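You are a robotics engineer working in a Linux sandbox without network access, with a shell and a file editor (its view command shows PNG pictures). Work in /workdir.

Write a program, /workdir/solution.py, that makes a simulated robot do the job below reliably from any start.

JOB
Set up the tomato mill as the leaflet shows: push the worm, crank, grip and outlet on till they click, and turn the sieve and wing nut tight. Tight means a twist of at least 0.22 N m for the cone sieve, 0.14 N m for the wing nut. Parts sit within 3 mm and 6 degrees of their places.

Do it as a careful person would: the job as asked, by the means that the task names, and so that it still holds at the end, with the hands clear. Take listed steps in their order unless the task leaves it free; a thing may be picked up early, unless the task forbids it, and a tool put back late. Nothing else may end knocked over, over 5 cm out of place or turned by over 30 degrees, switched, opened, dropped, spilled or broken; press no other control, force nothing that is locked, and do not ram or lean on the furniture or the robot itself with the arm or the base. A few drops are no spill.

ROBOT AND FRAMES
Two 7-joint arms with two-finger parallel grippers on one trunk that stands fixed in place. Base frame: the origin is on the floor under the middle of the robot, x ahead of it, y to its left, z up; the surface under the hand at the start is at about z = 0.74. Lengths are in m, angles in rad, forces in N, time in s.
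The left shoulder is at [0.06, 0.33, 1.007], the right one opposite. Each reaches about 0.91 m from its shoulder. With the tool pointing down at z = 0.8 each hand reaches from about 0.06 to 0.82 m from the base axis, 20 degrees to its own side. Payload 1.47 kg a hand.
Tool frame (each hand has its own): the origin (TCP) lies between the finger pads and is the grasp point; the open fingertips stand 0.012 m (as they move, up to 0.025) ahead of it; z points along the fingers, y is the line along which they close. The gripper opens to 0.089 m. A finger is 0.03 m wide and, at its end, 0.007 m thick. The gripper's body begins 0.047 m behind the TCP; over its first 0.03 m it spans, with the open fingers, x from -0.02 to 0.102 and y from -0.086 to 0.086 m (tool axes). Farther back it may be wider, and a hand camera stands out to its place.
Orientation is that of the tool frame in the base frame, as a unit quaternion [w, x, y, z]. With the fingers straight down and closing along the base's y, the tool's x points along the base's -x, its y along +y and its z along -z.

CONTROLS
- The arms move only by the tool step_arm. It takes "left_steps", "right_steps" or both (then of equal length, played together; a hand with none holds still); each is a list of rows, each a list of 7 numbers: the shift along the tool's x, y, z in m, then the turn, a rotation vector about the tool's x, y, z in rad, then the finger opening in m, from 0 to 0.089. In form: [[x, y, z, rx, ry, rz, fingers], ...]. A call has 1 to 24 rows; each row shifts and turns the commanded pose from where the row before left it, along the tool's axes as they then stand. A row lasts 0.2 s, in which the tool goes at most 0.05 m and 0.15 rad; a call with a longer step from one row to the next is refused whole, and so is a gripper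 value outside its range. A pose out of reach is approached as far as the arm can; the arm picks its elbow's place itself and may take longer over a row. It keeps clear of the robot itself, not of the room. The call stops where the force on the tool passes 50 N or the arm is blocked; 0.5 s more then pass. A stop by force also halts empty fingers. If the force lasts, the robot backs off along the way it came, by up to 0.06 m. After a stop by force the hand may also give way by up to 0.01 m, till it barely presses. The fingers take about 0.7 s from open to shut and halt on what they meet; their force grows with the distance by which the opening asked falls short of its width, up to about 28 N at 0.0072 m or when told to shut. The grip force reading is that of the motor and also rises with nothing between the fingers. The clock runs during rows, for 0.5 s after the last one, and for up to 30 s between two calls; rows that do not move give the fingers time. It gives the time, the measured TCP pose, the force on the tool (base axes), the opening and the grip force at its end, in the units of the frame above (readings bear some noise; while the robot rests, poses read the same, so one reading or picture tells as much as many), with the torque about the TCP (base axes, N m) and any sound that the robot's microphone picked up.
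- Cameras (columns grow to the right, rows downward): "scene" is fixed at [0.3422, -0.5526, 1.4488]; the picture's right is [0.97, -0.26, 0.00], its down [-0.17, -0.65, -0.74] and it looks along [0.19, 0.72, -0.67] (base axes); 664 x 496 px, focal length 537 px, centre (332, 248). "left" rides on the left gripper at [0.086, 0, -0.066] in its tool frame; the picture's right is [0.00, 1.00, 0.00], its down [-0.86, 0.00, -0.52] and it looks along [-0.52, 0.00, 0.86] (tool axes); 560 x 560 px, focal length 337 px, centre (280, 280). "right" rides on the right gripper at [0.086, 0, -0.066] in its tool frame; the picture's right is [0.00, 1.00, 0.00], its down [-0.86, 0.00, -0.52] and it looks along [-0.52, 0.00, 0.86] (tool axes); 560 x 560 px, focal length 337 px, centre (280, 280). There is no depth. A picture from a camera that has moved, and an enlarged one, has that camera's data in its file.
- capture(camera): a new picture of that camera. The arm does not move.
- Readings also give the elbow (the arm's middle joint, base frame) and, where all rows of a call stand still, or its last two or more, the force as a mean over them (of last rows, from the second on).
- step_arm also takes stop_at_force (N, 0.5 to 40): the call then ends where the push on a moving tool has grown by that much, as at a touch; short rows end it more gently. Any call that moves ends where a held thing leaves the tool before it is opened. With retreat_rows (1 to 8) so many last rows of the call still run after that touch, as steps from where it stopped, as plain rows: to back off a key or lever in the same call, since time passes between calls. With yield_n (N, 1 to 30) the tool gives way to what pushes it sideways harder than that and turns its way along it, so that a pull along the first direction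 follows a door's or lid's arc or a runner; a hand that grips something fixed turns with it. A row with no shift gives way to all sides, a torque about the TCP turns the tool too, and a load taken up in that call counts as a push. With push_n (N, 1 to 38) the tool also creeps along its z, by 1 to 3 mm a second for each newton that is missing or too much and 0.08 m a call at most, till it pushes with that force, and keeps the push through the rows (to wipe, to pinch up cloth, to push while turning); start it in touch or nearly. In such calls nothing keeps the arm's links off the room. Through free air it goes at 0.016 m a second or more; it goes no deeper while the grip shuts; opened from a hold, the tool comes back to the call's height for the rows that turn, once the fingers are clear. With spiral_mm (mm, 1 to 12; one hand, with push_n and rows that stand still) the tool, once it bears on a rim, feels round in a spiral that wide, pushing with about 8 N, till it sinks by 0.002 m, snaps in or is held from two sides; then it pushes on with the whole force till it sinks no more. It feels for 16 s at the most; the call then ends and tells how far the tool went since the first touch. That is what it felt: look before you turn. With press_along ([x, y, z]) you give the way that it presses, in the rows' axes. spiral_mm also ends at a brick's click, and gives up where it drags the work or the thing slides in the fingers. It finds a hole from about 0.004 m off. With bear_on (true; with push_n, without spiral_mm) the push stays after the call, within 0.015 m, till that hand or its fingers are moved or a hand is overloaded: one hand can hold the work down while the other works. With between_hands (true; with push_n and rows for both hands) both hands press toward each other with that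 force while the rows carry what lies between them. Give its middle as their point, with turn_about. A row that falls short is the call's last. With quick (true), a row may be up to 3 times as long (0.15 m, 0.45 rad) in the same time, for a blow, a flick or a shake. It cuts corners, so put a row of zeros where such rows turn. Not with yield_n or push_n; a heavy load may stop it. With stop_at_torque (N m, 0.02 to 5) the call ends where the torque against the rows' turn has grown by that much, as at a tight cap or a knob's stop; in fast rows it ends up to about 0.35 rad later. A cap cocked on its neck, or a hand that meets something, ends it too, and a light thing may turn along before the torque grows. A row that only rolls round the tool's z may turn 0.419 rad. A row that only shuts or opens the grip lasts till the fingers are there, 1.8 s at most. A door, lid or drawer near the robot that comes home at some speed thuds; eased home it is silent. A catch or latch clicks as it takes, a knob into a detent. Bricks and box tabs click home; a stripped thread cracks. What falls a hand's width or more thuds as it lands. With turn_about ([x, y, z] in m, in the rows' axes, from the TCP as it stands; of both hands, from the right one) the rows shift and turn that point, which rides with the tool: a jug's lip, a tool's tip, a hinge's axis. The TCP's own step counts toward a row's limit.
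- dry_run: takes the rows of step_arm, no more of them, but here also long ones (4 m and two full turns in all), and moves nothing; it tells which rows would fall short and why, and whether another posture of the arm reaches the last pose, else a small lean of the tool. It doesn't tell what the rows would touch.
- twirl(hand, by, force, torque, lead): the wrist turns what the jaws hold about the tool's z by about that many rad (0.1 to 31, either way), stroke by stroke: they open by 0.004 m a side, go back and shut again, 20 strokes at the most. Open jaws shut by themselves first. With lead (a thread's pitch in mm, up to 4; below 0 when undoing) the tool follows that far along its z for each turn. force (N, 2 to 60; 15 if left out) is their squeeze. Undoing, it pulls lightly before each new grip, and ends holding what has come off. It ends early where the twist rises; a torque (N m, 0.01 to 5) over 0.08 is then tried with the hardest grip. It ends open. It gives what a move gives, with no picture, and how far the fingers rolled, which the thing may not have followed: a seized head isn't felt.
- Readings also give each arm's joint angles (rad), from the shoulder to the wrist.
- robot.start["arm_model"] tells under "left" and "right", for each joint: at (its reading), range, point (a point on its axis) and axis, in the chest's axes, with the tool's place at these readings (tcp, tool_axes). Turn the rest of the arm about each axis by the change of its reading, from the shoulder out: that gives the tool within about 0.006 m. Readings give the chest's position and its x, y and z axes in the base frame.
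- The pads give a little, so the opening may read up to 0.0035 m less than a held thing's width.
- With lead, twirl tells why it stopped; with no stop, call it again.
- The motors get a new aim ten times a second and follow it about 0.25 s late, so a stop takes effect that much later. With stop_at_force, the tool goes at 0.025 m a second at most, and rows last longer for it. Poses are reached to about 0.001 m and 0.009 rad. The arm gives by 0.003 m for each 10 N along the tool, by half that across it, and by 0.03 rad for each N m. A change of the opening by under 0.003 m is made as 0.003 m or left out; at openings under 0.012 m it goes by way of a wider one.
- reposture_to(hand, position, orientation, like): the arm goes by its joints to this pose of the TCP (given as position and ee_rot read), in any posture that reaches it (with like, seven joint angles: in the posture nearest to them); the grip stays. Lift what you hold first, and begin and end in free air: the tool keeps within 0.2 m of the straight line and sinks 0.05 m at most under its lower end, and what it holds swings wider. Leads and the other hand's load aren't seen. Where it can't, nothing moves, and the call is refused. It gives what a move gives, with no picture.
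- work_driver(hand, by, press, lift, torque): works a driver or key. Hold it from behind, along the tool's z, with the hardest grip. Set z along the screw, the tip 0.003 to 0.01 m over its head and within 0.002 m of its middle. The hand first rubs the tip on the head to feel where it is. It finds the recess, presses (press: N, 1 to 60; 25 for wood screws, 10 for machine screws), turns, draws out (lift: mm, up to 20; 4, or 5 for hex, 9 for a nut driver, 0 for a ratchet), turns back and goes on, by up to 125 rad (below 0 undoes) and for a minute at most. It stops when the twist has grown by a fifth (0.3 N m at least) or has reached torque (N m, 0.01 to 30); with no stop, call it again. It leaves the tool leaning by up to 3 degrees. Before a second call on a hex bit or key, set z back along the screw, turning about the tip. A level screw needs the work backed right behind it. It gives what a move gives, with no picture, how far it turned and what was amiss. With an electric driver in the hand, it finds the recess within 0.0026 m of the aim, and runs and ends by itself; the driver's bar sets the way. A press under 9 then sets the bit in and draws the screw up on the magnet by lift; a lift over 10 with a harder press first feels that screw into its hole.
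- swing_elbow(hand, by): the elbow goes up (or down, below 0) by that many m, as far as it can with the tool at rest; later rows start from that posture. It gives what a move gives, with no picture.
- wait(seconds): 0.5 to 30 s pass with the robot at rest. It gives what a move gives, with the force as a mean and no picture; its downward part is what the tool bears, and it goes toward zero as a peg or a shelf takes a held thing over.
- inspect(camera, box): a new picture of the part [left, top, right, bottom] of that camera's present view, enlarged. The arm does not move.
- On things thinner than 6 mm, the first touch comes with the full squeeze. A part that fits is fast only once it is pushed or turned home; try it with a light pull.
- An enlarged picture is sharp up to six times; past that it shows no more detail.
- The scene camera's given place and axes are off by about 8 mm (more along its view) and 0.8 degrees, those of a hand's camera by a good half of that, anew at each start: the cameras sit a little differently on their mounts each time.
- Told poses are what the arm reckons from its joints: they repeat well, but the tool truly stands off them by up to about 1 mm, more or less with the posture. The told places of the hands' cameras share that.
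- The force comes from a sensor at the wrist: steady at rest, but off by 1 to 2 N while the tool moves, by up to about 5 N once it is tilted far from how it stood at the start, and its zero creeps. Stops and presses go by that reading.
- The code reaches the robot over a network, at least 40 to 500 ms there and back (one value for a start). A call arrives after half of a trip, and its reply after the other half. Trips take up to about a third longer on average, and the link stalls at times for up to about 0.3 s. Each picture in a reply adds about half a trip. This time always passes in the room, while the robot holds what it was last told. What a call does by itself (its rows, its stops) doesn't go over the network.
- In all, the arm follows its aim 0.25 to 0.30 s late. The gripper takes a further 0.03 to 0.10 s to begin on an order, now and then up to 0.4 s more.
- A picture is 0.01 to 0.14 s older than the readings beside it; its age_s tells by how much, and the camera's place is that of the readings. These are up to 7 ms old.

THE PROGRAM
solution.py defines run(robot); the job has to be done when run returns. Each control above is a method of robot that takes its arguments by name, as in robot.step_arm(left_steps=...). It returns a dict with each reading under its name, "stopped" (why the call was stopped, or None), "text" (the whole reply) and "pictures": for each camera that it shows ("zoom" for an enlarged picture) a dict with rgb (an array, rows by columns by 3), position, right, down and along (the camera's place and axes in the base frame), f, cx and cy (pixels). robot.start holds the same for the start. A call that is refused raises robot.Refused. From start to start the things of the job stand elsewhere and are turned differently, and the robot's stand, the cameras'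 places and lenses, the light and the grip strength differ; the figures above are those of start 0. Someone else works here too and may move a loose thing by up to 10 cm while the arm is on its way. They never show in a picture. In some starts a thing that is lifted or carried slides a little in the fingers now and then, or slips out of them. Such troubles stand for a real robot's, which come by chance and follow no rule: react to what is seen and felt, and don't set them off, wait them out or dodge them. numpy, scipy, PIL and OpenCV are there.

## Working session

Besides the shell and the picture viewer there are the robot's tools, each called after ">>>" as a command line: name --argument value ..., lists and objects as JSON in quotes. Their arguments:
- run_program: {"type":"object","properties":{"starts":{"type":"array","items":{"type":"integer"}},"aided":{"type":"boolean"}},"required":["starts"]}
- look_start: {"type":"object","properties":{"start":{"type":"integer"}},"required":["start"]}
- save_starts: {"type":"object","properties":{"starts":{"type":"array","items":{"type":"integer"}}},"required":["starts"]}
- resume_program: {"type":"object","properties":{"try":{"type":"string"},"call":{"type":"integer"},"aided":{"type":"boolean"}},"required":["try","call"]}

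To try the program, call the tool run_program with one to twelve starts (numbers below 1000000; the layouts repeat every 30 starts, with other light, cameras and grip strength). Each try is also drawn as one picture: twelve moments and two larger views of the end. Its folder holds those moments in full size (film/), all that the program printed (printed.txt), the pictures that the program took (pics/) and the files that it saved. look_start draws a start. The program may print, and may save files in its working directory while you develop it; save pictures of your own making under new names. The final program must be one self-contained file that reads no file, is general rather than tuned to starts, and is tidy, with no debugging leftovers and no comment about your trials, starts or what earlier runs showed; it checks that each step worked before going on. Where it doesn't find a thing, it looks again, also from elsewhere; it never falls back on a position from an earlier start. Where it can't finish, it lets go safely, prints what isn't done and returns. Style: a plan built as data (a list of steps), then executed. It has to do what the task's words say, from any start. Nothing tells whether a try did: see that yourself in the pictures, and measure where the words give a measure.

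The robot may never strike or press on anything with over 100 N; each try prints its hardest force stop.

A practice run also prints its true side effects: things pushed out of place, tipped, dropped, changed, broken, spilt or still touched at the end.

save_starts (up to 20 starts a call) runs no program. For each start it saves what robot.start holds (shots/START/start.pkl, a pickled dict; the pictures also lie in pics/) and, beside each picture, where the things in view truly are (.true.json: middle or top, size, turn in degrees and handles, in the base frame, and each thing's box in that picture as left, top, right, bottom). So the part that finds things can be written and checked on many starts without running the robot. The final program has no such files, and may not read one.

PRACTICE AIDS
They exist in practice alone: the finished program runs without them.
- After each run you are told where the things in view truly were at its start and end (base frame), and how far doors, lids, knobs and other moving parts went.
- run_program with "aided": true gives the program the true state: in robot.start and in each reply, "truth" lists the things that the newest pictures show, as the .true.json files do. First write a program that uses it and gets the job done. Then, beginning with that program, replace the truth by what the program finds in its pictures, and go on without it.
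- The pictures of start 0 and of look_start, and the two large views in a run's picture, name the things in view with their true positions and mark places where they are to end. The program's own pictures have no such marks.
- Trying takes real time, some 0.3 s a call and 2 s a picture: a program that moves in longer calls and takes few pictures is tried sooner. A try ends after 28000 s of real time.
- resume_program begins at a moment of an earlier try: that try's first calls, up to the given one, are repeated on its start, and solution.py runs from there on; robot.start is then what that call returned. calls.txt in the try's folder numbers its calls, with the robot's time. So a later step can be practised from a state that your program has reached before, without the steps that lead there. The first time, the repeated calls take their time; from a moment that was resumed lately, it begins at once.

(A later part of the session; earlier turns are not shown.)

```bash
cd /workdir && cat src/60_look.py src/30_fit.py; cat devtail.py x0.py full.py off.py
```

```text
# ---------------------------------------------------------------- looking

SURE = 0.42     # the score from which a close picture counts as showing a part


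class Lookout(Bench):
    """Finds the mill and the parts with the hand cameras."""

    def survey(self):
        """Measures the mill from close by, which also sets the cameras right, and finds all the parts."""
        rig, close = self.rig, []
        for hand, azimuths in (("right", (255, 185)), ("left", (105, 175))):
            for azimuth in azimuths:
                cameras = viewpoints(self.mill[:3, 3], 0.26, (azimuth - 10, azimuth + 10), (45, 55))
                rolled = cameras[:, :3, 0] @ rig.tool(hand)[:3, 1]
                self.look_from(hand, cameras, np.abs(rolled))
                close += [rig.picture(hand), rig.picture(hand, self.mill[:3, 3], 0.075)]
        views = [self.overview(hand, -0.09, y) for hand, y in zip(HANDS, (0.27, -0.08))]
        self.mill = calibrate(list(rig.eyes.values()), close + views, self.mill, (4, 2, 1, 0.7))
        self.fixtures[0] = MILL, self.mill
        hunches = [self.spot(part, views + close[::4] * bool(part.shape.radius < 0.05), HANDS, usual=True) for part in PARTS]
        for part, hunch in zip(PARTS, hunches):
            if part not in self.poses:
                self.search(part, hunch)
        worm = self.poses[WORM]
        self.fixtures.append((WORM_REST, aimed((*apply(worm, 0.1055 * Z)[:2], TABLE), Z, worm[:3, 2])))
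        self.floor = TABLE

    def find_mill(self):
        """Finds the mill and its leaflet. If the pictures don't show the mill, the hands turn for others."""
        rig = self.rig
        for _ in range(4):
            views = [rig.picture(hand) for hand in HANDS]
            fits = [settle(views, MILL, guess, (0.01, 0.01, 0.001, 1e-4, 1e-4, 0.01), (12, 8, 6, 4, 3, 2), play=0.005)
                    for view in views
                    for guess in sweep([Chart(view, ())], MILL, [shift(z=TABLE + AXIS_HEIGHT)],
                                       ((0.35, -0.4), (0.9, 0.6)), count=2)]
            mill, support = max(fits, key=lambda entry: entry[1], default=(None, 0))
            if support > 0.32:
                break
            for hand in HANDS:
                rig.glide(hand, rig.tool(hand) @ turn(0.5 * Z * np.sign(rig.joints(hand)[6])))
        else:
            raise Setback("the mill is nowhere to be seen")
        self.mill = calibrate(list(rig.eyes.values()), views, mill, (14, 10, 7, 5, 3, 2, 1))
        self.fixtures = [(MILL, self.mill)]
        guesses = sweep([Chart(view, self.fixtures) for view in views], LEAFLET,
                        [shift(z=TABLE) @ turn(Z * yaw) for yaw in np.arange(-0.15, 0.16, 0.015)],
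                        self.mill[:2, 3] + ((0.07, -0.1), (0.24, 0.25)), count=6)
        fits = [settle(views, LEAFLET, guess, (0.01, 0.01, 0.001, 1e-4, 0.01, 0.05), (10, 6, 4, 2), self.fixtures)
                for guess in guesses]
        self.fixtures += [(LEAFLET, T) for T, _ in sorted(fits, key=lambda entry: -entry[1])[:1]]

    def overview(self, hand, x, y):
        """A picture of the counter from high above a place, given in the mill's frame."""
        self.look_from(hand, viewpoints(apply(self.mill, (x, y, -AXIS_HEIGHT)), 0.42, (180,), (70, 80, 90)),
                       np.repeat((0.4, 0.1, 0), 12))
        return self.rig.picture(hand)

    def close_look(self, hand, part, guess):
        """Fits a resting part in an enlarged picture; gives its score and pose."""
        view = self.rig.picture(hand, apply(guess, part.shape.middle), part.shape.radius + 0.015)
        if view is None:
            return 0.0, guess
        return examine([view], part, guess, self.things(part), (4, 2.5, 1.5, 1, 0.7))

    def spot(self, part, views, hands, usual):
        """Seeks the part in pictures, and notes it if one of the hands confirms it; gives its likeliest place."""
        found = candidates(views, part, self.things(part), self.mill[:2, 3] + WORKTOP, usual)
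        for score, guess in found:
            for hand in sorted(hands, key=lambda hand: apart(self.rig.tool(hand), guess)[0]) * bool(score > 0.2):
                close_score, T = self.close_look(hand, part, guess)
                if close_score > SURE:
                    self.poses[part] = T
                    return T[:3, 3]
        return found[0][1][:3, 3] if found else None

    def search(self, part, near=None):
        """Looks for a part from several places, first near the given point."""
        self.poses.pop(part, None)
        places = [(-0.15, -0.08), (-0.15, 0.25), (0.06, -0.1), (0.06, 0.2), (-0.2, 0.08), (0.0, 0.35)]
        if near is not None:
            x, y, _ = apply(inverse(self.mill), near)
            first = np.clip((x, y), (-0.2, -0.15), (0.04, 0.33))
            places = [first] + sorted(places, key=lambda place: np.linalg.norm(place - first))
        for x, y in places:
            hand = "left" if self.mill[1, 3] + y > 0.1 else "right"
            try:
                view = self.overview(hand, x, y)
            except Setback:
                continue
            for usual in (True, False):
                self.spot(part, [view], [hand], usual)
                if part in self.poses:
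                    return
        raise Setback(f"the {part.name} is nowhere to be seen")

    def in_sight(self, hand, part, T):
        """The share of a part at T that a hand's camera has in plain view."""
        rig, eye = self.rig, self.rig.eyes[hand]
        camera = rig.tool(hand) @ eye.mount
        gripper = [(shape(rig.gap(hand)), rig.tool(hand)) for shape in (fingers, knuckles)]
        loads = [(load.shape, rig.tool(holder) @ inside) for holder, (load, inside) in self.held.items()]
        cover = np.concatenate([shape.front(inverse(camera) @ at) for shape, at in gripper + loads + self.things(part)])
        dots = apply(inverse(camera) @ T, part.shape.dots)
        framed = np.abs(dots[:, :2]).max(1) * eye.f < dots[:, 2] * (eye.size / 2 - 10)
        balls = np.concatenate([np.c_[arm.bulk(rig.joints(name))[0], arm.radii][(arm.link < 6) | (name != hand)]
                                for name, arm in rig.arms.items()]
                               + [swept(rig.tool(other(hand))[None], hand_balls(rig.gap(other(hand))))])
        centres = apply(inverse(camera), balls[:, :3])
        along = np.clip(dots @ centres.T / (dots ** 2).sum(1, keepdims=True), 0, 1)
        behind_arm = (np.linalg.norm(along[..., None] * dots[:, None] - centres, axis=2) < balls[:, 3] + 0.012).any(1)
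        return np.mean(framed & ~behind_arm & ~hidden(dots, cover))

    def glance(self, hand):
        """Checks the loose parts that a hand's camera sees, and seeks any that are gone; tells if one has moved."""
        shown = [part for part in self.loose() if self.in_sight(hand, part, self.poses[part]) > 0.7]
        view, moved, gone = self.rig.picture(hand) if shown else None, False, {}
        for part in shown:
            was = self.poses[part]
            T, support = settle([view], part.shape, was, freedom(part, was), (3, 2), self.things(part), 150)
            if support > 0.5 and apart(T, was)[0] < 0.004:
                continue
            score, T = self.close_look(hand, part, was)
            if score < SURE - 0.1:
                gone[part] = self.poses.pop(part)[:3, 3]
            elif apart(T, was)[0] > 0.006:
                self.poses[part], moved = T, True
        for part, place in gone.items():
            self.search(part, place)
        return moved or bool(gone)


# ---------------------------------------------------------------- fitting shapes to pictures

def tones(rgb, blur):
    """Brightness, red against green and green against blue, as logarithms."""
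    light = np.log(cv2.GaussianBlur(np.float32(rgb[..., :3]), (0, 0), blur) + 25)
    return light @ np.float32([[0.3, 1, 0], [0.5, -1, 1], [0.2, 0, -1]])


class Eye:
    """A hand's camera: its true seat on the hand, its arm's standing error, and its colour cast."""

    def __init__(self, picture):
        self.mount, self.offset = CAMERA, np.zeros(3)
        self.grey = np.median(tones(picture["rgb"], 2)[::8, ::8, 1:], (0, 1))
        self.f, self.centre, self.size = picture["f"], (picture["cx"], picture["cy"]), min(picture["rgb"].shape[:2])


class View:
    """A hand camera's picture, with the opening that its hand had."""

    def __init__(self, picture, eye, gap):
        self.rgb, self.eye, self.gap = picture["rgb"], eye, gap
        self.told = aimed(picture["position"], picture["along"], picture["right"]) @ inverse(CAMERA)
        self.f, self.centre = picture["f"], np.array([picture["cx"], picture["cy"]]) - 0.5
        self.size = np.array(self.rgb.shape[1::-1])
        self.slopes = {}

    @property
    def tool(self):
        return pose(self.eye.offset) @ self.told

    @property
    def camera(self):
        return self.tool @ self.eye.mount

    def cover(self, things=()):
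        """The triangles, in the camera's frame, of the gripper and of things given as (shape, pose)."""
        gripper = [(fingers(self.gap), self.tool), (knuckles(self.gap), self.tool)]
        return np.concatenate([shape.front(inverse(self.camera) @ T) for shape, T in gripper + list(things)])

    def project(self, points):
        return points[..., :2] / np.maximum(points[..., 2:], 0.005) * self.f + self.centre

    def shows(self, pixels, border=4):
        return ((pixels > border) & (pixels < self.size - 1 - border)).all(-1)

    def slope(self, blur):
        """Each pixel's edge as a vector across it, in units of a just noticeable edge."""
        if blur not in self.slopes:
            soft = tones(self.rgb, blur)
            across, down = (cv2.Scharr(soft, -1, *order, scale=blur / 32) for order in ((1, 0), (0, 1)))
            lead = np.argmax(across ** 2 + down ** 2, -1)[..., None]
            slope = np.concatenate([np.take_along_axis(part, lead, -1) for part in (across, down)], -1)
            level = np.exp(soft[..., :1])
            slope *= level / cv2.GaussianBlur(level, (0, 0), 4 * blur)[..., None]
            self.slopes[blur] = slope / max(0.009, 2.5 * np.percentile(np.hypot(*slope[::4, ::4].T), 35))
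        return self.slopes[blur]

    def edges_across(self, pixels, normals, reach):
        """Edges on the lines through the pixels along their normals: offsets and how clear each is."""
        step = max(0.7, reach / 14)
        offsets = np.arange(-int(reach / step) - 2, int(reach / step) + 3) * step
        slope, sideways = self.slope(2 ** int(np.clip(np.log2(step) + 0.5, 0, 3))), normals[:, ::-1] * [-1, 1]
        mean = 0
        for aside in (-2, 0, 2):
            spots = (pixels + aside * max(step, 1) * sideways)[:, None] + offsets[:, None] * normals[:, None]
            mean = mean + cv2.remap(slope, spots.astype(np.float32), None, cv2.INTER_CUBIC) / 3
        strength = np.abs((mean * normals[:, None]).sum(-1))
        square_on = (strength ** 2 / ((mean ** 2).sum(-1) + 1e-9))[:, 1:-1]
        before, here, after = strength[:, :-2], strength[:, 1:-1], strength[:, 2:]
        peak = (here > before) & (here >= after)
        found = offsets[1:-1] + peak * 0.5 * step * (after - before) / np.maximum(2 * here - before - after, 1e-9)
        clear = peak * square_on ** 4 * here ** 2 / (here ** 2 + 1)
        return found, clear, np.sqrt(here / (here.max(1, keepdims=True) + 1e-9))


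@dataclass
class Sight:
    """One shape in one picture. place gives its pose in the camera's frame for the numbers being fitted."""
    view: View
    shape: Shape
    place: object
    cover: np.ndarray
    count: int = 500

    def trace(self, x):
        """The edge points that the picture shows: points on the shape, pixels, normals, contour flags."""
        T = self.place(x)
        edge, part, normals, contour = self.shape.outline(inverse(T)[:3, 3], self.count)
        points = self.shape.on_edges(edge, part)
        seen = apply(T, points)
        pixels = self.view.project(seen)
        keep = np.flatnonzero(self.view.shows(pixels) & (seen[:, 2] > 0.02))
        keep = keep[~hidden(seen[keep], np.concatenate([self.shape.front(T), self.cover]))]
        self.marks = edge[keep], part[keep]
        return points[keep], pixels[keep], unit((normals[keep] @ T[:3, :3].T)[:, :2]), contour[keep]

    def scale(self, x):
        """Pixels to the metre at the shape."""
        return self.view.f / max(apply(self.place(x), self.shape.middle)[2], 0.05)

    def support(self, x, tolerance=0.5 * MM):
        """For each edge point that should show, how well the picture bears it out (0 to 1)."""
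        _, pixels, normals, _ = self.trace(x)
        if not len(pixels):
            return np.zeros(0)
        width = max(1.0, tolerance * self.scale(x))
        found, clear, _ = self.view.edges_across(pixels, normals, 2 * width)
        return (clear * np.exp(-0.5 * (found / width) ** 2)).max(1)


def fit(sights, spread, reaches, x=None):
    """Moves the numbers x, each expected within its spread, till the shapes' edges lie on those pictured.

    Gives the numbers and the share of the edges that the pictures bear out.
    """
    spread = np.asarray(spread, float)
    x = np.zeros(len(spread)) if x is None else np.array(x, float)
    for reach in reaches:
        terms = []
        for sight in sights:
            points, pixels, normals, contour = sight.trace(x)
            if len(points) < 5:
                continue
            scale = sight.scale(x)
            moved = [sight.view.project(apply(sight.place(x + nudge), points)) for nudge in np.eye(len(x)) * 1e-6]
            J = ((np.array(moved) - pixels) * normals).sum(-1).T / 1e-6 * spread
            width = max(reach * MM * scale, 2.0)
            found, clear, rank = sight.view.edges_across(pixels, normals, width)
            trust = np.where(contour, 1.0, 0.5) / (1 + (0.4 * MM * scale) ** 2)
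            terms.append((J, found, clear * rank, width, trust))
        step = np.zeros(len(x))
        for narrowing in np.geomspace(0.7, 0.25, 10):
            matrix, pull = np.eye(len(x)), -x / spread
            for J, found, clear, width, trust in terms:
                near = clear * np.exp(-0.5 * ((found - (J @ step)[:, None]) / (narrowing * width)) ** 2)
                total = near.sum(1)
                weight = trust / (total + 0.3)
                matrix += J.T @ (J * (weight * total)[:, None])
                pull += J.T @ (weight * (near * found).sum(1))
            step = np.linalg.solve(matrix, pull)
        x += step * spread
    support = np.concatenate([sight.support(x) for sight in sights])
    return x, support.sum() / (len(support) + 10)


# ======== development harness
import sys,pickle,time,traceback,types
from PIL import Image
NC=[0]; T00=time.time()
def P(*a): print(f'[{NC[0]:3d}]',*a)
_call=Rig.call
def _logged(self,control,**kw):
    t=time.time()
    try: r=_call(self,control,**kw)
    except Setback as e: P('REFUSED',e); raise
    NC[0]+=1
    if VERB and control not in('capture','inspect'):
        h=kw.get('hand') or next((h for h in HANDS if h+'_steps' in kw),None) or getattr(self,'_h','left'); self._h=h
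        o={k:v for k,v in kw.items() if k not in('hand','position','orientation','like','left_steps','right_steps')}
        extra=''
        if 'like' in kw: extra='dq %.2f'%np.abs(self.joints(h)-kw['like']).max()
        snd=[l for l in r['text'].split('\n') if not l.startswith(('t:','left_','right_','chest','truth'))]
        print(f'    {NC[0]} t={r["t"]} {control} {h[0]} {o or ""} p={(self.tool(h)[:3,3]-ORG)*1000} F={self.force(h)} M={self.torque(h)} g={self.gap(h)*1000:.1f}/{r[h+"_gripper_force"]} {extra} {"STOP" if r["stopped"] else ""} {" | ".join(snd)[:700]}')
    return r
Rig.call=_logged
_pic=Rig.picture; META=[]
def _pic2(self,hand,*a,**k):
    v=_pic(self,hand,*a,**k)
    if v is not None:
        META.append(dict(n=NC[0],hand=hand,eye=dict(v.eye.__dict__),gap=v.gap,told=v.told,f=v.f,centre=v.centre)); pickle.dump(META,open('meta.pkl','wb')); self.last=v
    return v
Rig.picture=_pic2
VERB=True; ORG=np.zeros(3)
def draw(v,shape,T,im=None,things=(),n=400):
    im=v.rgb.copy() if im is None else im
    s=Sight(v,shape,lambda x:inverse(v.camera)@T,v.cover(things),n); _,px,n,c=s.trace(0); su=s.support(0)
    for p,k in zip(px,su): cv2.circle(im,tuple(np.round(p*16).astype(int).tolist()),10,(0,255,0) if k>0.4 else (0,80,255),-1,cv2.LINE_AA,4)
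    return im
def saveim(im,name): Image.fromarray(im).save(f'{NC[0]:03d}_{name}.jpg',quality=88)
BYNAME={p.name:p for p in PARTS}
def snapshot(b,tag):
    shapes={id(v):k for k,v in globals().items() if isinstance(v,Shape)}
    r=b.rig
    pickle.dump(dict(n=NC[0],start=START[0],eyes={h:e.__dict__ for h,e in r.eyes.items()},asked=r.asked,trim=r.trim,readings={k:v for k,v in r.readings.items() if k!='pictures'},mill=b.mill,fixtures=[(shapes[id(s)],T) for s,T in b.fixtures],poses={p.name:T for p,T in b.poses.items()},held={h:(v[0].name,)+tuple(v[1:]) for h,v in b.held.items()},mounted=[p.name for p in getattr(b,'mounted',[])],homes=b.homes,clicked=r.clicked),open(f'state_{NC[0]}.pkl','wb')); P('SNAPSHOT',tag,f'real {time.time()-T00:.0f}s cpu {time.process_time():.0f}s')
START=[None]
def begin(robot,state=None,cls=None):
    sys.stdout=open('log.txt','w',buffering=1); np.set_printoptions(precision=2,suppress=True,linewidth=220)
    cls=cls or globals().get('Fitter',Lookout)
    if state is None:
        START[0]={k:v for k,v in robot.start.items()}; return cls(Rig(robot))
    S=pickle.load(open(state,'rb')); START[0]=S['start']; NC[0]=S['n']
    rig=Rig(types.SimpleNamespace(start=S['start'])); rig.robot=robot; [rig.eyes[h].__dict__.update(S['eyes'][h]) for h in HANDS]; rig.asked,rig.trim=S['asked'],S['trim']; rig.readings=S['readings']
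    b=cls(rig); b.mill=S['mill']; b.fixtures=[(globals()[k],T) for k,T in S['fixtures']]; b.poses={BYNAME[k]:T for k,T in S['poses'].items()}; b.held={h:(BYNAME[v[0]],)+v[1:] for h,v in S['held'].items()}; b.mounted=[BYNAME[k] for k in S['mounted']]
    ORG[:]=b.mill[:3,3]; b.floor=TABLE; b.homes=S.get('homes',{}); rig.clicked=S.get('clicked',False)
    return b
def rel(b,T,ref=np.eye(4)):
    R=b.mill@ref; return np.r_[(b.mill[:3,:3].T@(T[:3,3]-R[:3,3]))*1000,np.degrees(Rotation.from_matrix(T[:3,:3]@R[:3,:3].T).as_rotvec())]
_cl=Lookout.close_look
def _cl2(self,hand,part,guess):
    s,T=_cl(self,hand,part,guess); r=self.rig
    P('close_look',hand,part.name,round(float(s),2),(apply(T,part.shape.middle))*1000,'moved',np.array(apart(T,guess))*(1000,57.3))
    if 'zoom' in r.readings['pictures']: saveim(draw(View(r.readings['pictures']['zoom'],r.eyes[hand],r.gap(hand)),part.shape,T,things=self.things(part)),'look_'+part.name.replace(' ',''))
    return s,T
Lookout.close_look=_cl2
def truth(b,name):
    for t in (b.rig.readings.get('truth') or {}).get('things',[]) if isinstance(b.rig.readings.get('truth'),dict) else b.rig.readings.get('truth') or []:
        if t['name'].endswith(name): P('TRUTH',t['name'],(np.array(t['centre'])-ORG)*1000,'yaw',t['yaw'],'tilt',t['tilt'],{k:v for k,v in t.items() if k not in('name','centre','size','yaw','tilt','foot_top_z','box')})
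def shot(b,hand,name,point=None,radius=None):
    v=b.rig.picture(hand,point,radius)
    if v is not None: saveim(v.rgb,name)
    return v
def scene(b,name,p=(0,0,0),r=0.12):
    c=START[0]['pictures']['scene']; d=apply(b.mill,p)-c['position']; z=d@c['along']; u,v=c['cx']+c['f']*(d@c['right'])/z,c['cy']+c['f']*(d@c['down'])/z; h=r*c['f']/z
    saveim(b.rig.call('inspect',camera='scene',box=[int(u-h),int(v-h*.75),int(u+h),int(v+h*.75)])['pictures']['zoom']['rgb'],name); META.append(None)
_ll=Carrier.look_at_load
def _ll2(self,hand,*a,**k):
    part,T0=self.held[hand]; s=_ll(self,hand,*a,**k); v=self.rig.last
    if hand in self.held:
        T=self.held[hand][1]; P('load',part.name,s,'change in tool',untwist(T@inverse(T0))*np.repeat((1000,57.3),3),'middle',(apply(v.tool@T,part.shape.middle)-ORG)*1000)
        saveim(draw(v,part.shape,v.tool@T),'load_'+part.name.replace(' ','')); truth(self,part.name)
    return s
Carrier.look_at_load=_ll2

def _desc(a):
    if isinstance(a,Part): return a.name
    if isinstance(a,Way): return 'Way(inf)' if not np.isfinite(a.cost) else 'Way(%.2f %s w%.0f tilt%.0f at %s z %s)'%(a.cost,a.hand,a.grasp.width*1000,np.degrees(angle_of(-a.grasp.tool[:3,2],Z)),np.round((a.place[:3,3]-ORG)*1000),a.tools[0][:3,2])
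    if isinstance(a,(tuple,list)): return '('+' '.join(map(_desc,a))+')'
    if isinstance(a,(str,bool,np.bool_)) or a is None: return str(a)
    return '.'
def _trace(cls,name,enter=True):
    f=getattr(cls,name)
    def g(self,*a,**k):
        t=time.process_time()
        if enter: P('>',name,_desc(a)[:80])
        out=f(self,*a,**k)
        if not enter or out is not None: P('<',name,_desc(a)[:60],_desc(out),'cpu %.1f'%(time.process_time()-t))
        return out
    setattr(cls,name,g)
for _n in 'set_aside pick put_down line_up slide put_on lead_on true_up click tighten check search'.split(): _trace(Fitter,_n)
for _n in 'handling best_way glance'.split(): _trace(Fitter,_n,False)
_som=Fitter.see_on_mill
def _som2(self,part):
    try: _som(self,part)
    finally:
        v=self.rig.last; T=self.poses.get(part,self.seat_of(part)); s=Sight(v,part.shape,lambda x:inverse(v.camera)@T,v.cover(self.things(part)),300).support(0); off=inverse(self.seat_of(part))@T
        P('on mill',part.name,'%.2f'%(s.sum()/(len(s)+10)),len(s),off[:3,3]*1000,'tilt %.1f roll %.1f'%(np.degrees(angle_of(off[:3,2],Z)),np.degrees(roll_of(off))),'middle',(apply(T,part.shape.middle)-ORG)*1000); truth(self,part.name)
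        saveim(draw(v,part.shape,T,things=self.things(part)),'on_'+part.name.replace(' ',''))
Fitter.see_on_mill=_som2
_tw=Rig.twisting
def _tw2(self,h,T):
    t=_tw(self,h,T); P('twist %.3f'%t); return t
Rig.twisting=_tw2
def resume(robot,run,n,call=None):
    import glob
    b=begin(robot,glob.glob(f'/workdir/runs/{run}*/state_{n}.pkl')[0])
    if call: NC[0]=call
    b.rig.readings.update(robot.start)
    return b,b.rig
def tr(b,hand,name):
    b.rig.picture(hand); truth(b,name)
def mv(b,hand,d,n=1,still=0,**o):
    r=b.rig; P('mv',np.array(d)); return r.rows(hand,[np.r_[r.tool(hand)[:3,:3].T@np.array(d)*MM/n,0,0,0]]*n+[np.zeros(6)]*still,**o)
_ts=Fitter.take_stock
def _ts2(self,part):
    snapshot(self,'setback'); _ts(self,part)
Fitter.take_stock=_ts2
def steps(b,first,last=99,tries=1):
    global TRIES; TRIES=tries
    if isinstance(first,Part): first=[s.part for s in PLAN].index(first)
    if isinstance(last,Part): last=[s.part for s in PLAN].index(last)
    for st in PLAN[first:last+1]:
        P('=====',st.words)
        try: ok=carry_out(b,st)
        except Exception: traceback.print_exc(file=sys.stdout); ok=False
        if b.mill is not None: ORG[:]=b.mill[:3,3]
        snapshot(b,(st.part.name if st.part else 'survey')+(' done' if ok else ' FAILED'))
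        if not ok: break
def run(robot):
    b=begin(robot)
    steps(b,0,99,5)
    carry_out(b,LAST)
import os; os.environ['OMP_NUM_THREADS']='1'
from dev import *
load(globals(),'[0-8]')
exec(open('/workdir/devtail.py').read()); exec(open('/workdir/x0.py').read())
from mont import marr
def state(run,n):
    so=sys.stdout; cwd=os.getcwd(); os.chdir('/tmp'); b=begin(None,glob.glob(f'/workdir/runs/{run}*/state_{n}.pkl')[0]); sys.stdout=so; os.chdir(cwd); return b
```

```bash
cd /workdir && cat src/44_room.py src/42_body.py src/27_hand.py; cat ov lg
```

```text
# ---------------------------------------------------------------- keeping clear

# What stands round the bolted mill, as boxes in mm in its frame.
SURROUNDINGS = MM * np.array([
    [(-2000, 480, -900), (2000, 900, 2000)],    # side wall
    [(390, -2000, -900), (900, 2000, 2000)],    # back wall
    [(-130, -350, -130), (100, -250, -105)],    # foot of the stave rack
    [(-121, -328, -130), (75, -260, -12)],      # its staves
    [(-260, -900, -130), (-160, -234, -95)],    # small parts of the grape press
    [(-125, -900, -130), (140, -410, -30)],     # its tray
    [(-30, -600, -130), (60, -500, 200)],       # its spindle
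    [(115, -900, -130), (330, -290, 140)],      # its leaflet
])
WORKTOP = MM * np.array([(-305, -240), (200, 470)])
FAR = 0.04


def bounds(points):
    return np.float32([points.min(0), points.max(0)])


class Room:
    """What one arm must keep clear of: counter, surroundings, things as (shape, pose), and balls."""

    def __init__(self, mill, floor, things, balls=()):
        self.mill, self.floor, self.balls = mill, floor, balls
        self.boxes = np.float32(SURROUNDINGS + mill[:3, 3])
        self.things = [(shape, inverse(T), bounds(apply(T, shape.corners))) for shape, T in things]

    def clearance(self, centres, radii, counter=True):
        """The least clearance in each row of balls, up to FAR. Large balls stand for rougher shapes."""
        radii = np.broadcast_to(np.float32(radii + 0.2 * np.maximum(radii - 0.008, 0)), centres.shape[:-1]).ravel()
        points = centres.reshape(-1, 3)
        columns = np.ascontiguousarray(points.T, np.float32)
        free = np.minimum(columns[2] - radii - (self.floor if counter else 0), FAR)

        def outside(box):
            return np.sqrt(sum(np.maximum(np.maximum(low - column, column - high), 0) ** 2
                               for column, low, high in zip(columns, *box))) - radii

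        for box in self.boxes:
            free = np.minimum(free, outside(box))
        for shape, to_shape, box in self.things:
            near = np.flatnonzero(outside(box) < free)
            free[near] = np.minimum(free[near], shape.distance(apply(to_shape, points[near])) - radii[near])
        if len(self.balls):
            near = np.flatnonzero(outside(bounds(self.balls[:, :3])) - 0.08 < free)
            distance = (cdist(points[near], self.balls[:, :3]) - self.balls[:, 3]).min(1)
            free[near] = np.minimum(free[near], distance - radii[near] - 0.015)
        return free.reshape(centres.shape[:-1]).min(-1, initial=FAR)

    def apart_from_things(self, balls):
        return min((shape.distance(apply(to_shape, balls[:, :3])) - balls[:, 3]).min() for shape, to_shape, _ in self.things)

    def around(self, poses, balls, counter=True):
        """The clearance of balls carried by each pose."""
        return self.clearance(spread_out(poses, balls[:, :3]), balls[:, 3], counter)


def follow(arm, room, ways, now):
    """For each way (a row of tool poses) the cost of the best posture in which to begin it, and that posture."""
    costs, best = np.full(len(ways), np.inf), np.zeros((len(ways), 7))
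    if not len(ways):
        return costs, best
    first, way = arm.postures(ways[:, 0])
    habit = 0.03 * ((first - now) ** 2) @ (0.5, 1, 0.5, 1, 1, 1, 0.3) + 0.02 * first ** 2 @ (1, 3, 1, 0, 2, 0, 0)
    q, worst = first, np.zeros(len(first))
    for k in range(ways.shape[1]):
        q, reached = arm.solve(ways[way, k], q, 4)
        worst = np.maximum(worst, arm.strain(q) + 2 * crowding(arm.clearance(q, room), 0.035))
        alive = reached & np.isfinite(worst)
        first, way, habit, q, worst = (values[alive] for values in (first, way, habit, q, worst))
    order = np.argsort(-(habit + worst))
    costs[way[order]], best[way[order]] = (habit + worst)[order], first[order]
    return costs, best


def shortest(lengths):
    """The length and the nodes of the shortest path from node 0 to node 1."""
    reached, before = dijkstra(lengths, indices=1, return_predecessors=True)
    path = [0]
    while before[path[-1]] >= 0:
        path.append(before[path[-1]])
    return reached[0], path


def route(arm, room, start, goal, balls, laden):
    """Postures through which the joints can go straight from start to goal; None if there are none.

    The balls ride with the tool. A laden hand stays low and over the counter where it can.
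    """
    rng = np.random.default_rng(1)
    ends = np.array([start, goal])
    end_tools = arm.tcp(ends)

    def clearance(q):
        return np.stack([arm.clearance(q, room) + 0.01, room.around(arm.tcp(q), balls)], 1)

    at_ends = np.minimum(clearance(ends) - 0.001, 0.7 * clearance(ends))

    def free(q):
        away = np.linalg.norm(q[:, None] - ends, axis=2)[..., None]
        return (clearance(q) > np.minimum(ample, (at_ends + ample * np.maximum(away - 0.1, 0)).min(1))).all(1)

    def toll(q):
        x, _, z = (arm.tcp(q)[:, :3, 3] - room.mill[:3, 3]).T
        risk = 20 * np.maximum(WORKTOP[0, 0] + 0.05 - x, 0) + 6 * np.maximum(z - 0.05, 0)
        return np.mean(risk if laden else 6 * np.maximum(0.05 - z, 0))

    def search(nodes, neighbours):
        """The best path found over the nodes. Only the legs of paths that promise most are tried."""
        nodes = np.concatenate([ends, nodes])
        lengths = np.linalg.norm((nodes[:, None] - nodes) * (0.7, 1, 0.7, 1, 0.7, 0.7, 0.3), axis=2) + 0.3
        far = np.argsort(np.argsort(lengths)) > neighbours
        lengths[far & far.T] = np.inf
        proven = np.full_like(lengths, np.inf)
        for tried in range(2 * len(nodes) + 30):
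            hope, path = shortest(lengths)
            cost, safe_path = shortest(proven)
            if cost <= hope * (1.001 + (tried / 50) ** 2):
                break
            a, b = next(leg for leg in zip(path, path[1:]) if not np.isfinite(proven[leg]))
            q = np.linspace(nodes[a], nodes[b], int(lengths[a, b] / 0.04))[1:-1]
            clear = free(q[::5]).all() and free(q).all()
            length = lengths[a, b] * (1 + toll(q)) if clear else np.inf
            lengths[a, b] = lengths[b, a] = proven[a, b] = proven[b, a] = length
        return nodes[safe_path[1:]] if np.isfinite(cost) else None

    exits = np.repeat(ends, 3, 0)
    outward = unit([way for tool in end_tools for way in (Z, -tool[:3, 2], Z - X)])
    for _ in range(5):
        tools = arm.tcp(exits[-6:])
        tools[:, :3, 3] += 0.055 * outward
        exits = np.concatenate([exits, arm.solve(tools, exits[-6:], 4)[0]])
    for count, neighbours, ample in ((40, 100, 0.02), (150, 10, 0.015), (400, 10, 0.01), (800, 12, 0.005)):
        base = rng.choice([0, 1, 0.5, 0.3, 0.7], count, p=[0.3, 0.3, 0.2, 0.1, 0.1])[:, None] * (goal - start) + start
        size = rng.uniform(0.2, min(1 + count / 150, 2.5), (count, 1))
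        tools = arm.tcp(base)
        tools[:, :3, 3] += size * (rng.normal((-0.03, 0, 0.1), 0.07, (count, 3)) - 0.05 * tools[:, :3, 2])
        nodes = arm.solve(tools, base, 6)[0] + size * rng.normal(0, 0.07 + count / 8000, (count, 7))
        nodes = np.concatenate([exits[6:], nodes])
        path = search(nodes[(arm.slack(nodes) > 0.15) & np.isfinite(arm.strain(nodes)) & free(nodes)], neighbours)
        if path is not None:
            shorter = search(path[:-1], len(path)) if len(path) > 2 else None
            return path if shorter is None else shorter
    return None


# The left arm as strings of balls: link, then (x, y, z, radius) in mm from the shoulder with all joints
# at zero. The right arm is its mirror image.
ARM_BALLS = (
    (0, ((0, 0, -220, 56), (0, 0, 0, 56))),
    (1, ((0, -70, 0, 52), (0, -92, 85, 40), (0, -5, 185, 52))),
    (2, ((0, 0, 205, 50), (52, 0, 293, 54))),
    (3, ((52, 40, 293, 48), (52, 88, 293, 48), (-25, 90, 370, 44), (-25, 0, 385, 46), (-25, 0, 470, 43))),
    (4, ((-25, 8, 490, 42), (-25, 88, 560, 30), (-25, 78, 635, 42))),
    (5, ((-25, 40, 635, 42), (-25, 0, 635, 44), (-101, 0, 632, 48), (-101, 0, 725, 39))),
)


def beads(knots):
    """Balls in m, strung closely through the given (x, y, z, radius) knots in mm."""
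    knots = np.array(knots, float)
    runs = [np.linspace(a, b, int(np.linalg.norm((b - a)[:3]) / min(a[3], b[3])) + 1, endpoint=False)
            for a, b in zip(knots, knots[1:])]
    return np.concatenate(runs + [knots[-1:]]) * MM


@functools.lru_cache(maxsize=None)
def hand_balls(gap):
    """The gripper at an opening, with its camera, as balls in the tool's frame."""
    y, z = gap / 2 / MM, fingertip(gap) / MM
    knee = np.interp(gap, (0, 0.04, OPEN), (45, 62, 80)), np.interp(gap, (0, 0.04, OPEN), (-46, -52, -70))
    strings = [((33, 0, -115, 7), (81, 0, -83, 7)), ((86, 0, -82, 21),)]
    for s in (1, -1):
        strings += [((x, s * (y + 3.5), z - 4, 4.2), (x, s * (y + 3.5), z - 38, 4.2)) for x in (-12, 12)]
        strings += [((-8, s * (y + 3.5), z - 4, 4), (8, s * (y + 3.5), z - 4, 4)),
                    ((0, s * (y + 7.5), z - 15, 7.5), (0, s * (y + 7.5), z - 40, 7.5)),
                    ((-7, s * (y + 12), z - 48, 10), (7, s * (y + 12), z - 48, 10)),
                    ((0, s * (y + 14), z - 52, 11), (0, s * knee[0], knee[1], 11), (0, s * 40, -90, 11)),
                    ((0, s * 32, -67, 24), (0, s * 24, -100, 32), (0, s * 16, -135, 36)),
                    ((0, s * 10, -67, 23),), ((0, s * 42, -160, 14),),
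                    ((-40, s * 9, -89, 15), (-40, s * 9, -107, 15))]
    return np.concatenate([beads(knots) for knots in strings])


def spread_out(T, points):
    """The points carried by each of many poses."""
    return points @ np.swapaxes(T[..., :3, :3], -1, -2) + T[..., None, :3, 3]


def crowding(clearance, ample):
    """The cost of a clearance: none when it is ample, endless when nothing is left of it."""
    return np.where(clearance > 0, np.maximum(1 - clearance / ample, 0) ** 2, np.inf)


class Arm(Chain):
    """An arm with its bulk, and a stock of postures over the counter from which to solve for others."""

    def __init__(self, hand, model, chest):
        super().__init__(model, chest)
        mirror = (1, 1 if hand == "left" else -1, 1)
        upright = self.links(np.zeros(7))[0]
        balls = [(link, apply(inverse(upright[link]), self.points[0] + ball[:3] * mirror), ball[3])
                 for link, knots in ARM_BALLS for ball in beads(knots)]
        self.outer = slice(sum(link == 0 for link, _, _ in balls) + 1, len(balls))
        balls += [(6, apply(self.tool, ball[:3]), ball[3]) for ball in hand_balls(OPEN) if ball[3] > 0.02]
        self.link, self.centres, self.radii = (np.array(column) for column in zip(*balls))
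        self.pairs = np.nonzero(self.link[:, None] + 3 <= self.link)
        q = np.random.default_rng(0).uniform((-2.6, -1.7, -2.6, 0.3, -2.4, -0.6, 0), (2.6, 1.7, 2.6, 2.9, 2.4, 2.8, 0),
                                             (60000, 7))
        tool = self.tcp(q)
        x, y, z = tool[:, :3, 3].T
        useful = (x > 0.1) & (abs(y) < 0.8) & (z > TABLE - 0.05) & (z < TABLE + 0.5) & (tool[:, 2, 2] < 0.3)
        self.stock, self.stock_tools = q[useful], tool[useful]
        self.index = cKDTree(self.key(self.stock_tools))

    @staticmethod
    def key(tool):
        return np.concatenate([tool[:, :3, 3] - 0.2 * tool[:, :3, 2], 0.25 * tool[:, :3, 2]], 1)

    def postures(self, goals, each=12):
        """Postures that reach the goals, and the number of the goal for each."""
        near = self.index.query(self.key(goals), each)[1].ravel()
        goal = np.repeat(np.arange(len(goals)), each)
        q, tool = self.stock[near], self.stock_tools[near]
        roll = np.arctan2(*[(tool[:, :3, k] * goals[goal, :3, 0]).sum(1) for k in (1, 0)])
        q[:, 6] = roll * np.sign(self.axes[6] @ self.tool[:3, 2])
        q, reached = self.solve(goals[goal], q, 8)
        backwards = np.cos(q[:, 0]) + np.cos(q[:, 2]) < 0
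        q[backwards, :3] = q[backwards, :3] * (1, -1, 1) + (np.pi, 0, np.pi)
        q[:, ::2] = (q[:, ::2] + np.pi) % (2 * np.pi) - np.pi
        good = reached & (self.slack(q) > 0.1)
        return q[good], goal[good]

    def bulk(self, q):
        """The centres of the arm's balls in each posture."""
        T = self.links(q)[:, self.link]
        return (T[..., :3, :3] @ self.centres[:, :, None])[..., 0] + T[..., :3, 3]

    def clearance(self, q, room):
        """How far each posture's links are from the room and from each other."""
        centres = self.bulk(q)
        first, second = self.pairs
        own = np.linalg.norm(centres[:, first] - centres[:, second], axis=2) - self.radii[first] - self.radii[second]
        return np.minimum(own.min(1), room.clearance(centres[:, self.outer], self.radii[self.outer]) - 0.005)

    def strain(self, q):
        """The cost of postures near a joint's end or near a stretched or folded arm."""
        J = self.jacobian(q)[1]
        agility = np.sqrt(np.maximum(np.linalg.eigvalsh(J @ J.transpose(0, 2, 1))[:, 0], 0))
        return crowding(self.slack(q) - 0.1, 0.35) + 2 * crowding(agility - 0.03, 0.06)


# ---------------------------------------------------------------- the gripper and its camera

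CAMERA = aimed((0.0864, 0, -0.0667), (-0.517, 0, 0.856), Y)
OPEN = 0.089


def fingertip(gap):
    """How far the fingertips stand ahead of the TCP; they swing on 55 mm links."""
    return np.sqrt(0.055 ** 2 - (gap / 2 - 0.009) ** 2) - 0.03004


@functools.lru_cache(maxsize=None)
def fingers(gap):
    """Pads, plates and ribs of both fingers in the tool's frame."""
    solids = []
    for side in (1, -1):
        tip = aimed((0, side * gap / 2, fingertip(gap)), side * Y, -side * X)
        solids += [prism(rounded(14.75, 19, 3) - (0, 20.75), 0.2, 2.2, tip),
                   prism(rounded(16, 20, 4) - (0, 20.55), 2.2, 7.1, tip),
                   prism(rounded(8.2, 22, 5.8) - (0, 31), 7.1, 14, tip)]
    return Shape(*solids)


@functools.lru_cache(maxsize=None)
def knuckles(gap):
    """The rest of the gripper that its camera sees, drawn generously."""
    y, z = gap / 2 / MM, fingertip(gap) / MM
    return Shape(prism(rounded(24, 86, 8), -100, -45),
                 *[prism(rounded(17, 14, 3) + (0, side * (y + 11)), -50, z - 38) for side in (1, -1)],
                 *[prism(rounded(12, 24, 3) + (0, side * (y + 20)), -50, z - 46) for side in (1, -1)])


#!/bin/bash
# overview of runs: ./ov 047
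p=${1:-$(ls /workdir/runs | tail -1 | cut -c1-3)}
for d in /workdir/runs/$p*; do echo "## $(basename $d)"; grep -vE "^ +[0-9]+ t=|^\[ *[0-9]+\] (>|<|load|TRUTH|close_look|on mill|twist|=====|mv|SNAPSHOT setback)|^ *[~^]+$" $d/log.txt | sed -e 's/SNAPSHOT //' -e 's/ done real \([0-9]*\)s cpu \([0-9]*\)s/ \1\/\2;/' | cut -c1-170 | sed -e ':a;/;$/{N;s/;\n/; /;ba}'; done
#!/bin/bash
d=$(ls -d /workdir/runs/${1:-*}* | tail -1); echo $d; sed -e 's/[a-z]* joints allow a turn about the tool.s z of: \[[^]]*\]//' -e "s/{'seconds': 0.5}//" -e "s/the force on the tool changed by as much as was asked/dF/" -e "s/; the commanded pose now lies on the row.s line, as far along as the tool got//" -e "s/  */ /g" -e "s/step_arm //" -e "s/, press_along: [^]]*]//" -e "s/, .press_along.: [^]]*]//" -e "s/'//g" $d/log.txt | grep -v "Way(inf) Way(inf)" | cut -c1-${2:-330}
```

```bash
cd /workdir && cat src/32_find.py src/40_chain.py; cat x0.py | head -30; cat ed.py
```

```text
# ---------------------------------------------------------------- finding shapes

def nudged(T, x, about=(0, 0, 0)):
    """T shifted and turned along the base's axes by six numbers, about a point of its own."""
    pivot = apply(T, about)
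    return pose(pivot + x[:3]) @ turn(x[3:6]) @ pose(-pivot) @ T


def likeness(view, colour):
    """How near each pixel's hue is to a colour (0 to 1); a paler or deeper shade counts for less."""
    colour = np.float32(colour)
    off = tones(view.rgb, 1.2)[..., 1:] - view.eye.grey - colour
    shade = (off @ colour / (colour @ colour + 0.001))[..., None] * colour
    return np.exp(-0.5 * ((off - 0.4 * shade) ** 2).sum(-1) / (0.035 + 0.12 * np.linalg.norm(colour)) ** 2)


WAYS = 12   # edges are told apart by so many directions


@functools.lru_cache(maxsize=4)
def edge_maps(view):
    """How well each pixel suits an edge of each direction, beyond the clutter round it."""
    slope, maps = view.slope(1), []
    size = (slope ** 2).sum(-1)
    for angle in np.arange(WAYS) * np.pi / WAYS:
        square_on = (slope @ np.float32([np.cos(angle), np.sin(angle)])) ** 2 / (size + 1e-9)
        near = cv2.GaussianBlur(cv2.dilate(square_on ** 6 * size / (size + 3), np.ones((3, 3))), (0, 0), 0.8)
        maps.append(near - 0.6 * cv2.GaussianBlur(near, (0, 0), 7))
    return np.array(maps)


class Chart:
    """A picture made ready for a search: its edges, without those of the things that are known."""

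    def __init__(self, view, things):
        self.view = view
        free = np.ones(view.rgb.shape[:2], np.uint8)
        cover = view.cover(things)
        for triangle in np.round(view.project(cover[cover[:, :, 2].min(1) > 0.006])).astype(np.int32):
            cv2.fillConvexPoly(free, triangle, 0)
        self.free = cv2.erode(free, np.ones((7, 7)), borderValue=0).astype(np.float32)
        self.edges = edge_maps(view) * self.free

    def pixels(self, points, shifts):
        """Flat pixel numbers of base-frame points for each shift over the counter: shifts by points."""
        to_camera = inverse(self.view.camera)
        seen, moved = apply(to_camera, points).astype(np.float32), (shifts @ to_camera[:3, :2].T).astype(np.float32)
        scale = self.view.f / np.maximum(seen[:, 2] + moved[:, 2:], 0.01)
        column, row = (np.clip((seen[:, k] + moved[:, k:k + 1]) * scale + float(self.view.centre[k] + 0.5),
                               0, int(self.view.size[k]) - 1).astype(np.int32) for k in (0, 1))
        return row * int(self.view.size[0]) + column

    def votes(self, shape, T, shifts, hues):
        """For the shape at T, moved by each shift: how well the picture shows it, and how much could show."""
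        local = inverse(self.view.camera) @ T
        edge, part, normals, _ = shape.outline(inverse(local)[:3, 3], 70)
        points, front = shape.on_edges(edge, part), shape.front(local)
        keep = ~hidden(apply(local, points), front)
        points, normals = points[keep], normals[keep] @ local[:3, :3].T
        way = np.round(np.arctan2(normals[:, 1], normals[:, 0]) * WAYS / np.pi).astype(np.int32) % WAYS
        pixels = self.pixels(apply(T, points), shifts)
        votes = self.edges.take(pixels + way * self.free.size).mean(1)
        if hues is not None:
            votes *= 0.15 + hues.take(self.pixels(apply(T, shape.dots), shifts)).mean(1)
        return votes, self.free.take(pixels[:, ::2]).mean(1)


def sweep(charts, shape, rests, area, colour=None, count=4, step=0.003):
    """Tries the shape in each of its rests all over an area of the counter; gives the likeliest poses."""
    grid = np.stack(np.meshgrid(*[np.arange(low, high, step) for low, high in zip(*area)], indexing="ij"), -1)
    spots = grid.reshape(-1, 2)
    hues = [None if colour is None else likeness(chart.view, colour) for chart in charts]
    middle, busy = apply(rests[0], shape.middle)[None], []
    for chart, hue in zip(charts, hues):
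        marks = chart.edges.max(0) * (1 if hue is None else cv2.dilate(hue, np.ones((5, 5))))
        width = 2 * int(min(shape.radius, 0.04) * chart.view.f / (chart.view.camera[2, 3] - TABLE)) + 1
        busy.append(cv2.blur(marks, (width, width)).ravel()[chart.pixels(middle, spots)[:, 0]] > 0.04)
    worth = np.flatnonzero(np.any(busy, 0))
    _, patches = np.unique(np.floor(spots[worth] / 0.15), axis=0, return_inverse=True)
    best, which = np.zeros(len(spots)), np.zeros(len(spots), int)
    for patch in np.unique(patches):
        cells = worth[patches == patch]
        centre = spots[cells].mean(0)
        useful = [k for k in range(len(charts)) if busy[k][cells].any()]
        for number, rest in enumerate(rests):
            votes, seen = np.sum([charts[k].votes(shape, shift(*centre) @ rest, spots[cells] - centre, hues[k])
                                  for k in useful], 0)
            score = votes / (seen + 0.6)
            which[cells[score > best[cells]]] = number
            best[cells] = np.maximum(best[cells], score)
    around = ndimage.maximum_filter(best.reshape(grid.shape[:2]), int(max(0.02, min(shape.radius, 0.06)) / step)).ravel()
    peaks = np.flatnonzero((best == around) & (best > 0.5 * best.max()))
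    return [shift(*spots[k]) @ rests[which[k]] for k in peaks[np.argsort(-best[peaks])][:count]]


def settle(views, shape, T, spread, reaches, things=(), count=400, play=0.4 * MM):
    """The pose near T at which the shape fits the pictures, and the share of its edges that they bear out.

    Each picture's place may be off by play.
    """
    def place(view, k):
        to_camera = inverse(view.camera)
        return lambda x: to_camera @ pose(x[6 + 3 * k:9 + 3 * k]) @ nudged(T, x, shape.middle)

    sights = [Sight(view, shape, place(view, k), view.cover(things), count) for k, view in enumerate(views)]
    x, support = fit(sights, np.r_[spread, np.full(3 * len(views), play)], reaches)
    return nudged(T, x, shape.middle), support


def calibrate(eyes, views, mill, reaches):
    """Sets both eyes right by pictures of the mill and of their own fingers; gives the mill's pose."""
    def own_numbers(eye, x):
        return x[6 + 9 * eyes.index(eye):][:9]

    def fingers_in(view):
        return lambda x: inverse(view.eye.mount @ twist(own_numbers(view.eye, x)[:6]))

    def mill_in(view, k):
        to_tool, to_camera = inverse(view.tool), fingers_in(view)
        return lambda x: (to_camera(x) @ to_tool @ pose(x[24 + 3 * k:][:3] - own_numbers(view.eye, x)[6:])
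                          @ nudged(mill, x))

    sights = [Sight(view, MILL, mill_in(view, k), view.cover()) for k, view in enumerate(views)]
    own = [Sight(view, fingers(view.gap), fingers_in(view), knuckles(view.gap).front(inverse(view.eye.mount)))
           for view in views]
    spread = MM * np.r_[10, 10, 0.01, 0.01, 0.01, 10, np.tile((4, 4, 8, 10, 10, 10, 0.6, 0.6, 0.6), 2),
                        np.full(3 * len(views), 0.3)]
    x, _ = fit(own, spread, [reach / 2 for reach in reaches if reach > 2])
    x, _ = fit(sights + own, spread, reaches, x)
    for eye in eyes:
        eye.mount, eye.offset = eye.mount @ twist(own_numbers(eye, x)[:6]), eye.offset + own_numbers(eye, x)[6:]
    return nudged(mill, x)


def examine(views, part, guess, things, reaches):
    """Fits a resting part near a guess; gives a score from its edges and colour, and its pose."""
    fits = [settle(views, part.shape, start, freedom(part, start), reaches, things, 600 if part is WORM else 300)
            for start in screwed_on(part, guess)]
    T, support = max(fits, key=lambda entry: entry[1])
    hues = []
    for view in views:
        dots = apply(inverse(view.camera) @ T, part.shape.dots)
        pixels = view.project(dots)
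        column, row = pixels[view.shows(pixels) & ~hidden(dots, view.cover(things))].astype(int).T
        hues += list(likeness(view, part.colour)[row, column])
    return support * min(1, 0.3 + 1.4 * sum(hues) / (len(hues) + 1)), T


def candidates(views, part, things, area, usual):
    """Poses at which the pictures seem to show the part, with their scores, the best first."""
    guesses = sweep([Chart(view, things) for view in views], part.shape, rests_of(part, usual), area, part.colour)
    return sorted((examine(views, part, guess, things, (5, 3, 2)) for guess in guesses), key=lambda entry: -entry[0])


def screwed_on(part, T):
    """Poses that look much like T: the worm's flights fit again when it is screwed along."""
    if part is not WORM:
        return [T]
    return [T @ shift(z=0.02 * turns) @ turn(Z * 2 * np.pi * turns) for turns in np.linspace(-1, 1, 9)]


def freedom(part, T):
    """How far a resting part may be from where it seems to be, in each of six ways."""
    if abs(T[2, 2]) > 0.999:
        return 0.005, 0.005, 0.0003, 1e-4, 1e-4, 0.2 if part.sides else 1e-4
    lean = 0.03 if part in (WORM, CRANK) else 0.1
    return 0.005, 0.005, 0.002 if part is WORM else 0.0007, lean, lean, 0.2


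# ---------------------------------------------------------------- kinematics

class Chain:
    """One arm's kinematics, worked out for many postures at a time."""

    def __init__(self, model, chest):
        self.zero = np.array(model["at"])
        self.low, self.high = np.array(model["range"]).T
        self.points = apply(chest, model["point"])
        self.axes = unit(model["axis"]) @ chest[:3, :3].T
        self.tool = chest @ aimed(model["tcp"], model["tool_axes"][2], model["tool_axes"][0])
        self.cross = np.array([np.cross(np.eye(3), axis) for axis in self.axes])

    def links(self, q):
        """How each link has moved from the model's posture: postures by 7 by 4 by 4."""
        angle = (np.atleast_2d(q) - self.zero)[:, :, None, None]
        R = np.eye(3) + np.sin(angle) * self.cross + (1 - np.cos(angle)) * (self.cross @ self.cross)
        T = np.zeros(R.shape[:2] + (4, 4))
        T[..., :3, :3], T[..., 3, 3] = R, 1
        T[..., :3, 3] = self.points - (R @ self.points[:, :, None])[..., 0]
        for joint in range(1, 7):
            T[:, joint] = T[:, joint - 1] @ T[:, joint]
        return T

    def tcp(self, q):
        return self.links(q)[:, 6] @ self.tool

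    def jacobian(self, q):
        T = self.links(q)
        tool = T[:, 6] @ self.tool
        axes = (T[..., :3, :3] @ self.axes[:, :, None])[..., 0]
        points = (T[..., :3, :3] @ self.points[:, :, None])[..., 0] + T[..., :3, 3]
        columns = np.concatenate([np.cross(axes, tool[:, None, :3, 3] - points), 0.3 * axes], 2)
        return tool, columns.transpose(0, 2, 1)

    def solve(self, goal, q, rounds):
        """Draws postures toward their goals with the least motion; tells which got there."""
        q = np.array(np.atleast_2d(q), float)
        for left in range(rounds, -1, -1):
            tool, J = self.jacobian(q)
            spin = np.cross(tool[:, :3, :3], goal[..., :3, :3], axis=-2).sum(-1) / 2
            error = np.concatenate([goal[..., :3, 3] - tool[:, :3, 3], 0.3 * spin], 1)
            size = np.linalg.norm(error, axis=1)
            if not left or (size < 1e-5).all():
                return q, (size < 5e-4) & ((tool * goal)[:, :3, :3].sum((1, 2)) > 2)
            damping = (1e-6 + 0.05 * size ** 2)[:, None, None] * np.eye(6)
            Jt = J.transpose(0, 2, 1)
            step = (Jt @ np.linalg.solve(J @ Jt + damping, error[..., None]))[..., 0]
            q += step / np.maximum(1, np.abs(step).max(1, keepdims=True) / 0.6)

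    def slack(self, q):
        """How far the postures are from the nearest end of a joint's range."""
        return np.minimum(q - self.low, self.high - q).min(-1)


def resume(robot,run,n,call=None):
    import glob
    b=begin(robot,glob.glob(f'/workdir/runs/{run}*/state_{n}.pkl')[0])
    if call: NC[0]=call
    b.rig.readings.update(robot.start)
    return b,b.rig
def tr(b,hand,name):
    b.rig.picture(hand); truth(b,name)
def mv(b,hand,d,n=1,still=0,**o):
    r=b.rig; P('mv',np.array(d)); return r.rows(hand,[np.r_[r.tool(hand)[:3,:3].T@np.array(d)*MM/n,0,0,0]]*n+[np.zeros(6)]*still,**o)
_ts=Fitter.take_stock
def _ts2(self,part):
    snapshot(self,'setback'); _ts(self,part)
Fitter.take_stock=_ts2
def steps(b,first,last=99,tries=1):
    global TRIES; TRIES=tries
    if isinstance(first,Part): first=[s.part for s in PLAN].index(first)
    if isinstance(last,Part): last=[s.part for s in PLAN].index(last)
    for st in PLAN[first:last+1]:
        P('=====',st.words)
        try: ok=carry_out(b,st)
        except Exception: traceback.print_exc(file=sys.stdout); ok=False
        if b.mill is not None: ORG[:]=b.mill[:3,3]
        snapshot(b,(st.part.name if st.part else 'survey')+(' done' if ok else ' FAILED'))
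        if not ok: break
def sub(f,*pairs):
    f='/workdir/'+f; s=open(f).read()
    for a,b in zip(pairs[::2],pairs[1::2]):
        assert s.count(a)==1,(f,s.count(a),a)
        s=s.replace(a,b)
    open(f,'w').write(s)
def span(f,a,b,new):
    f='/workdir/'+f; s=open(f).read(); i=s.index(a); j=s.index(b,i+1) if b else len(s)
    open(f,'w').write(s[:i]+new+s[j:])
```

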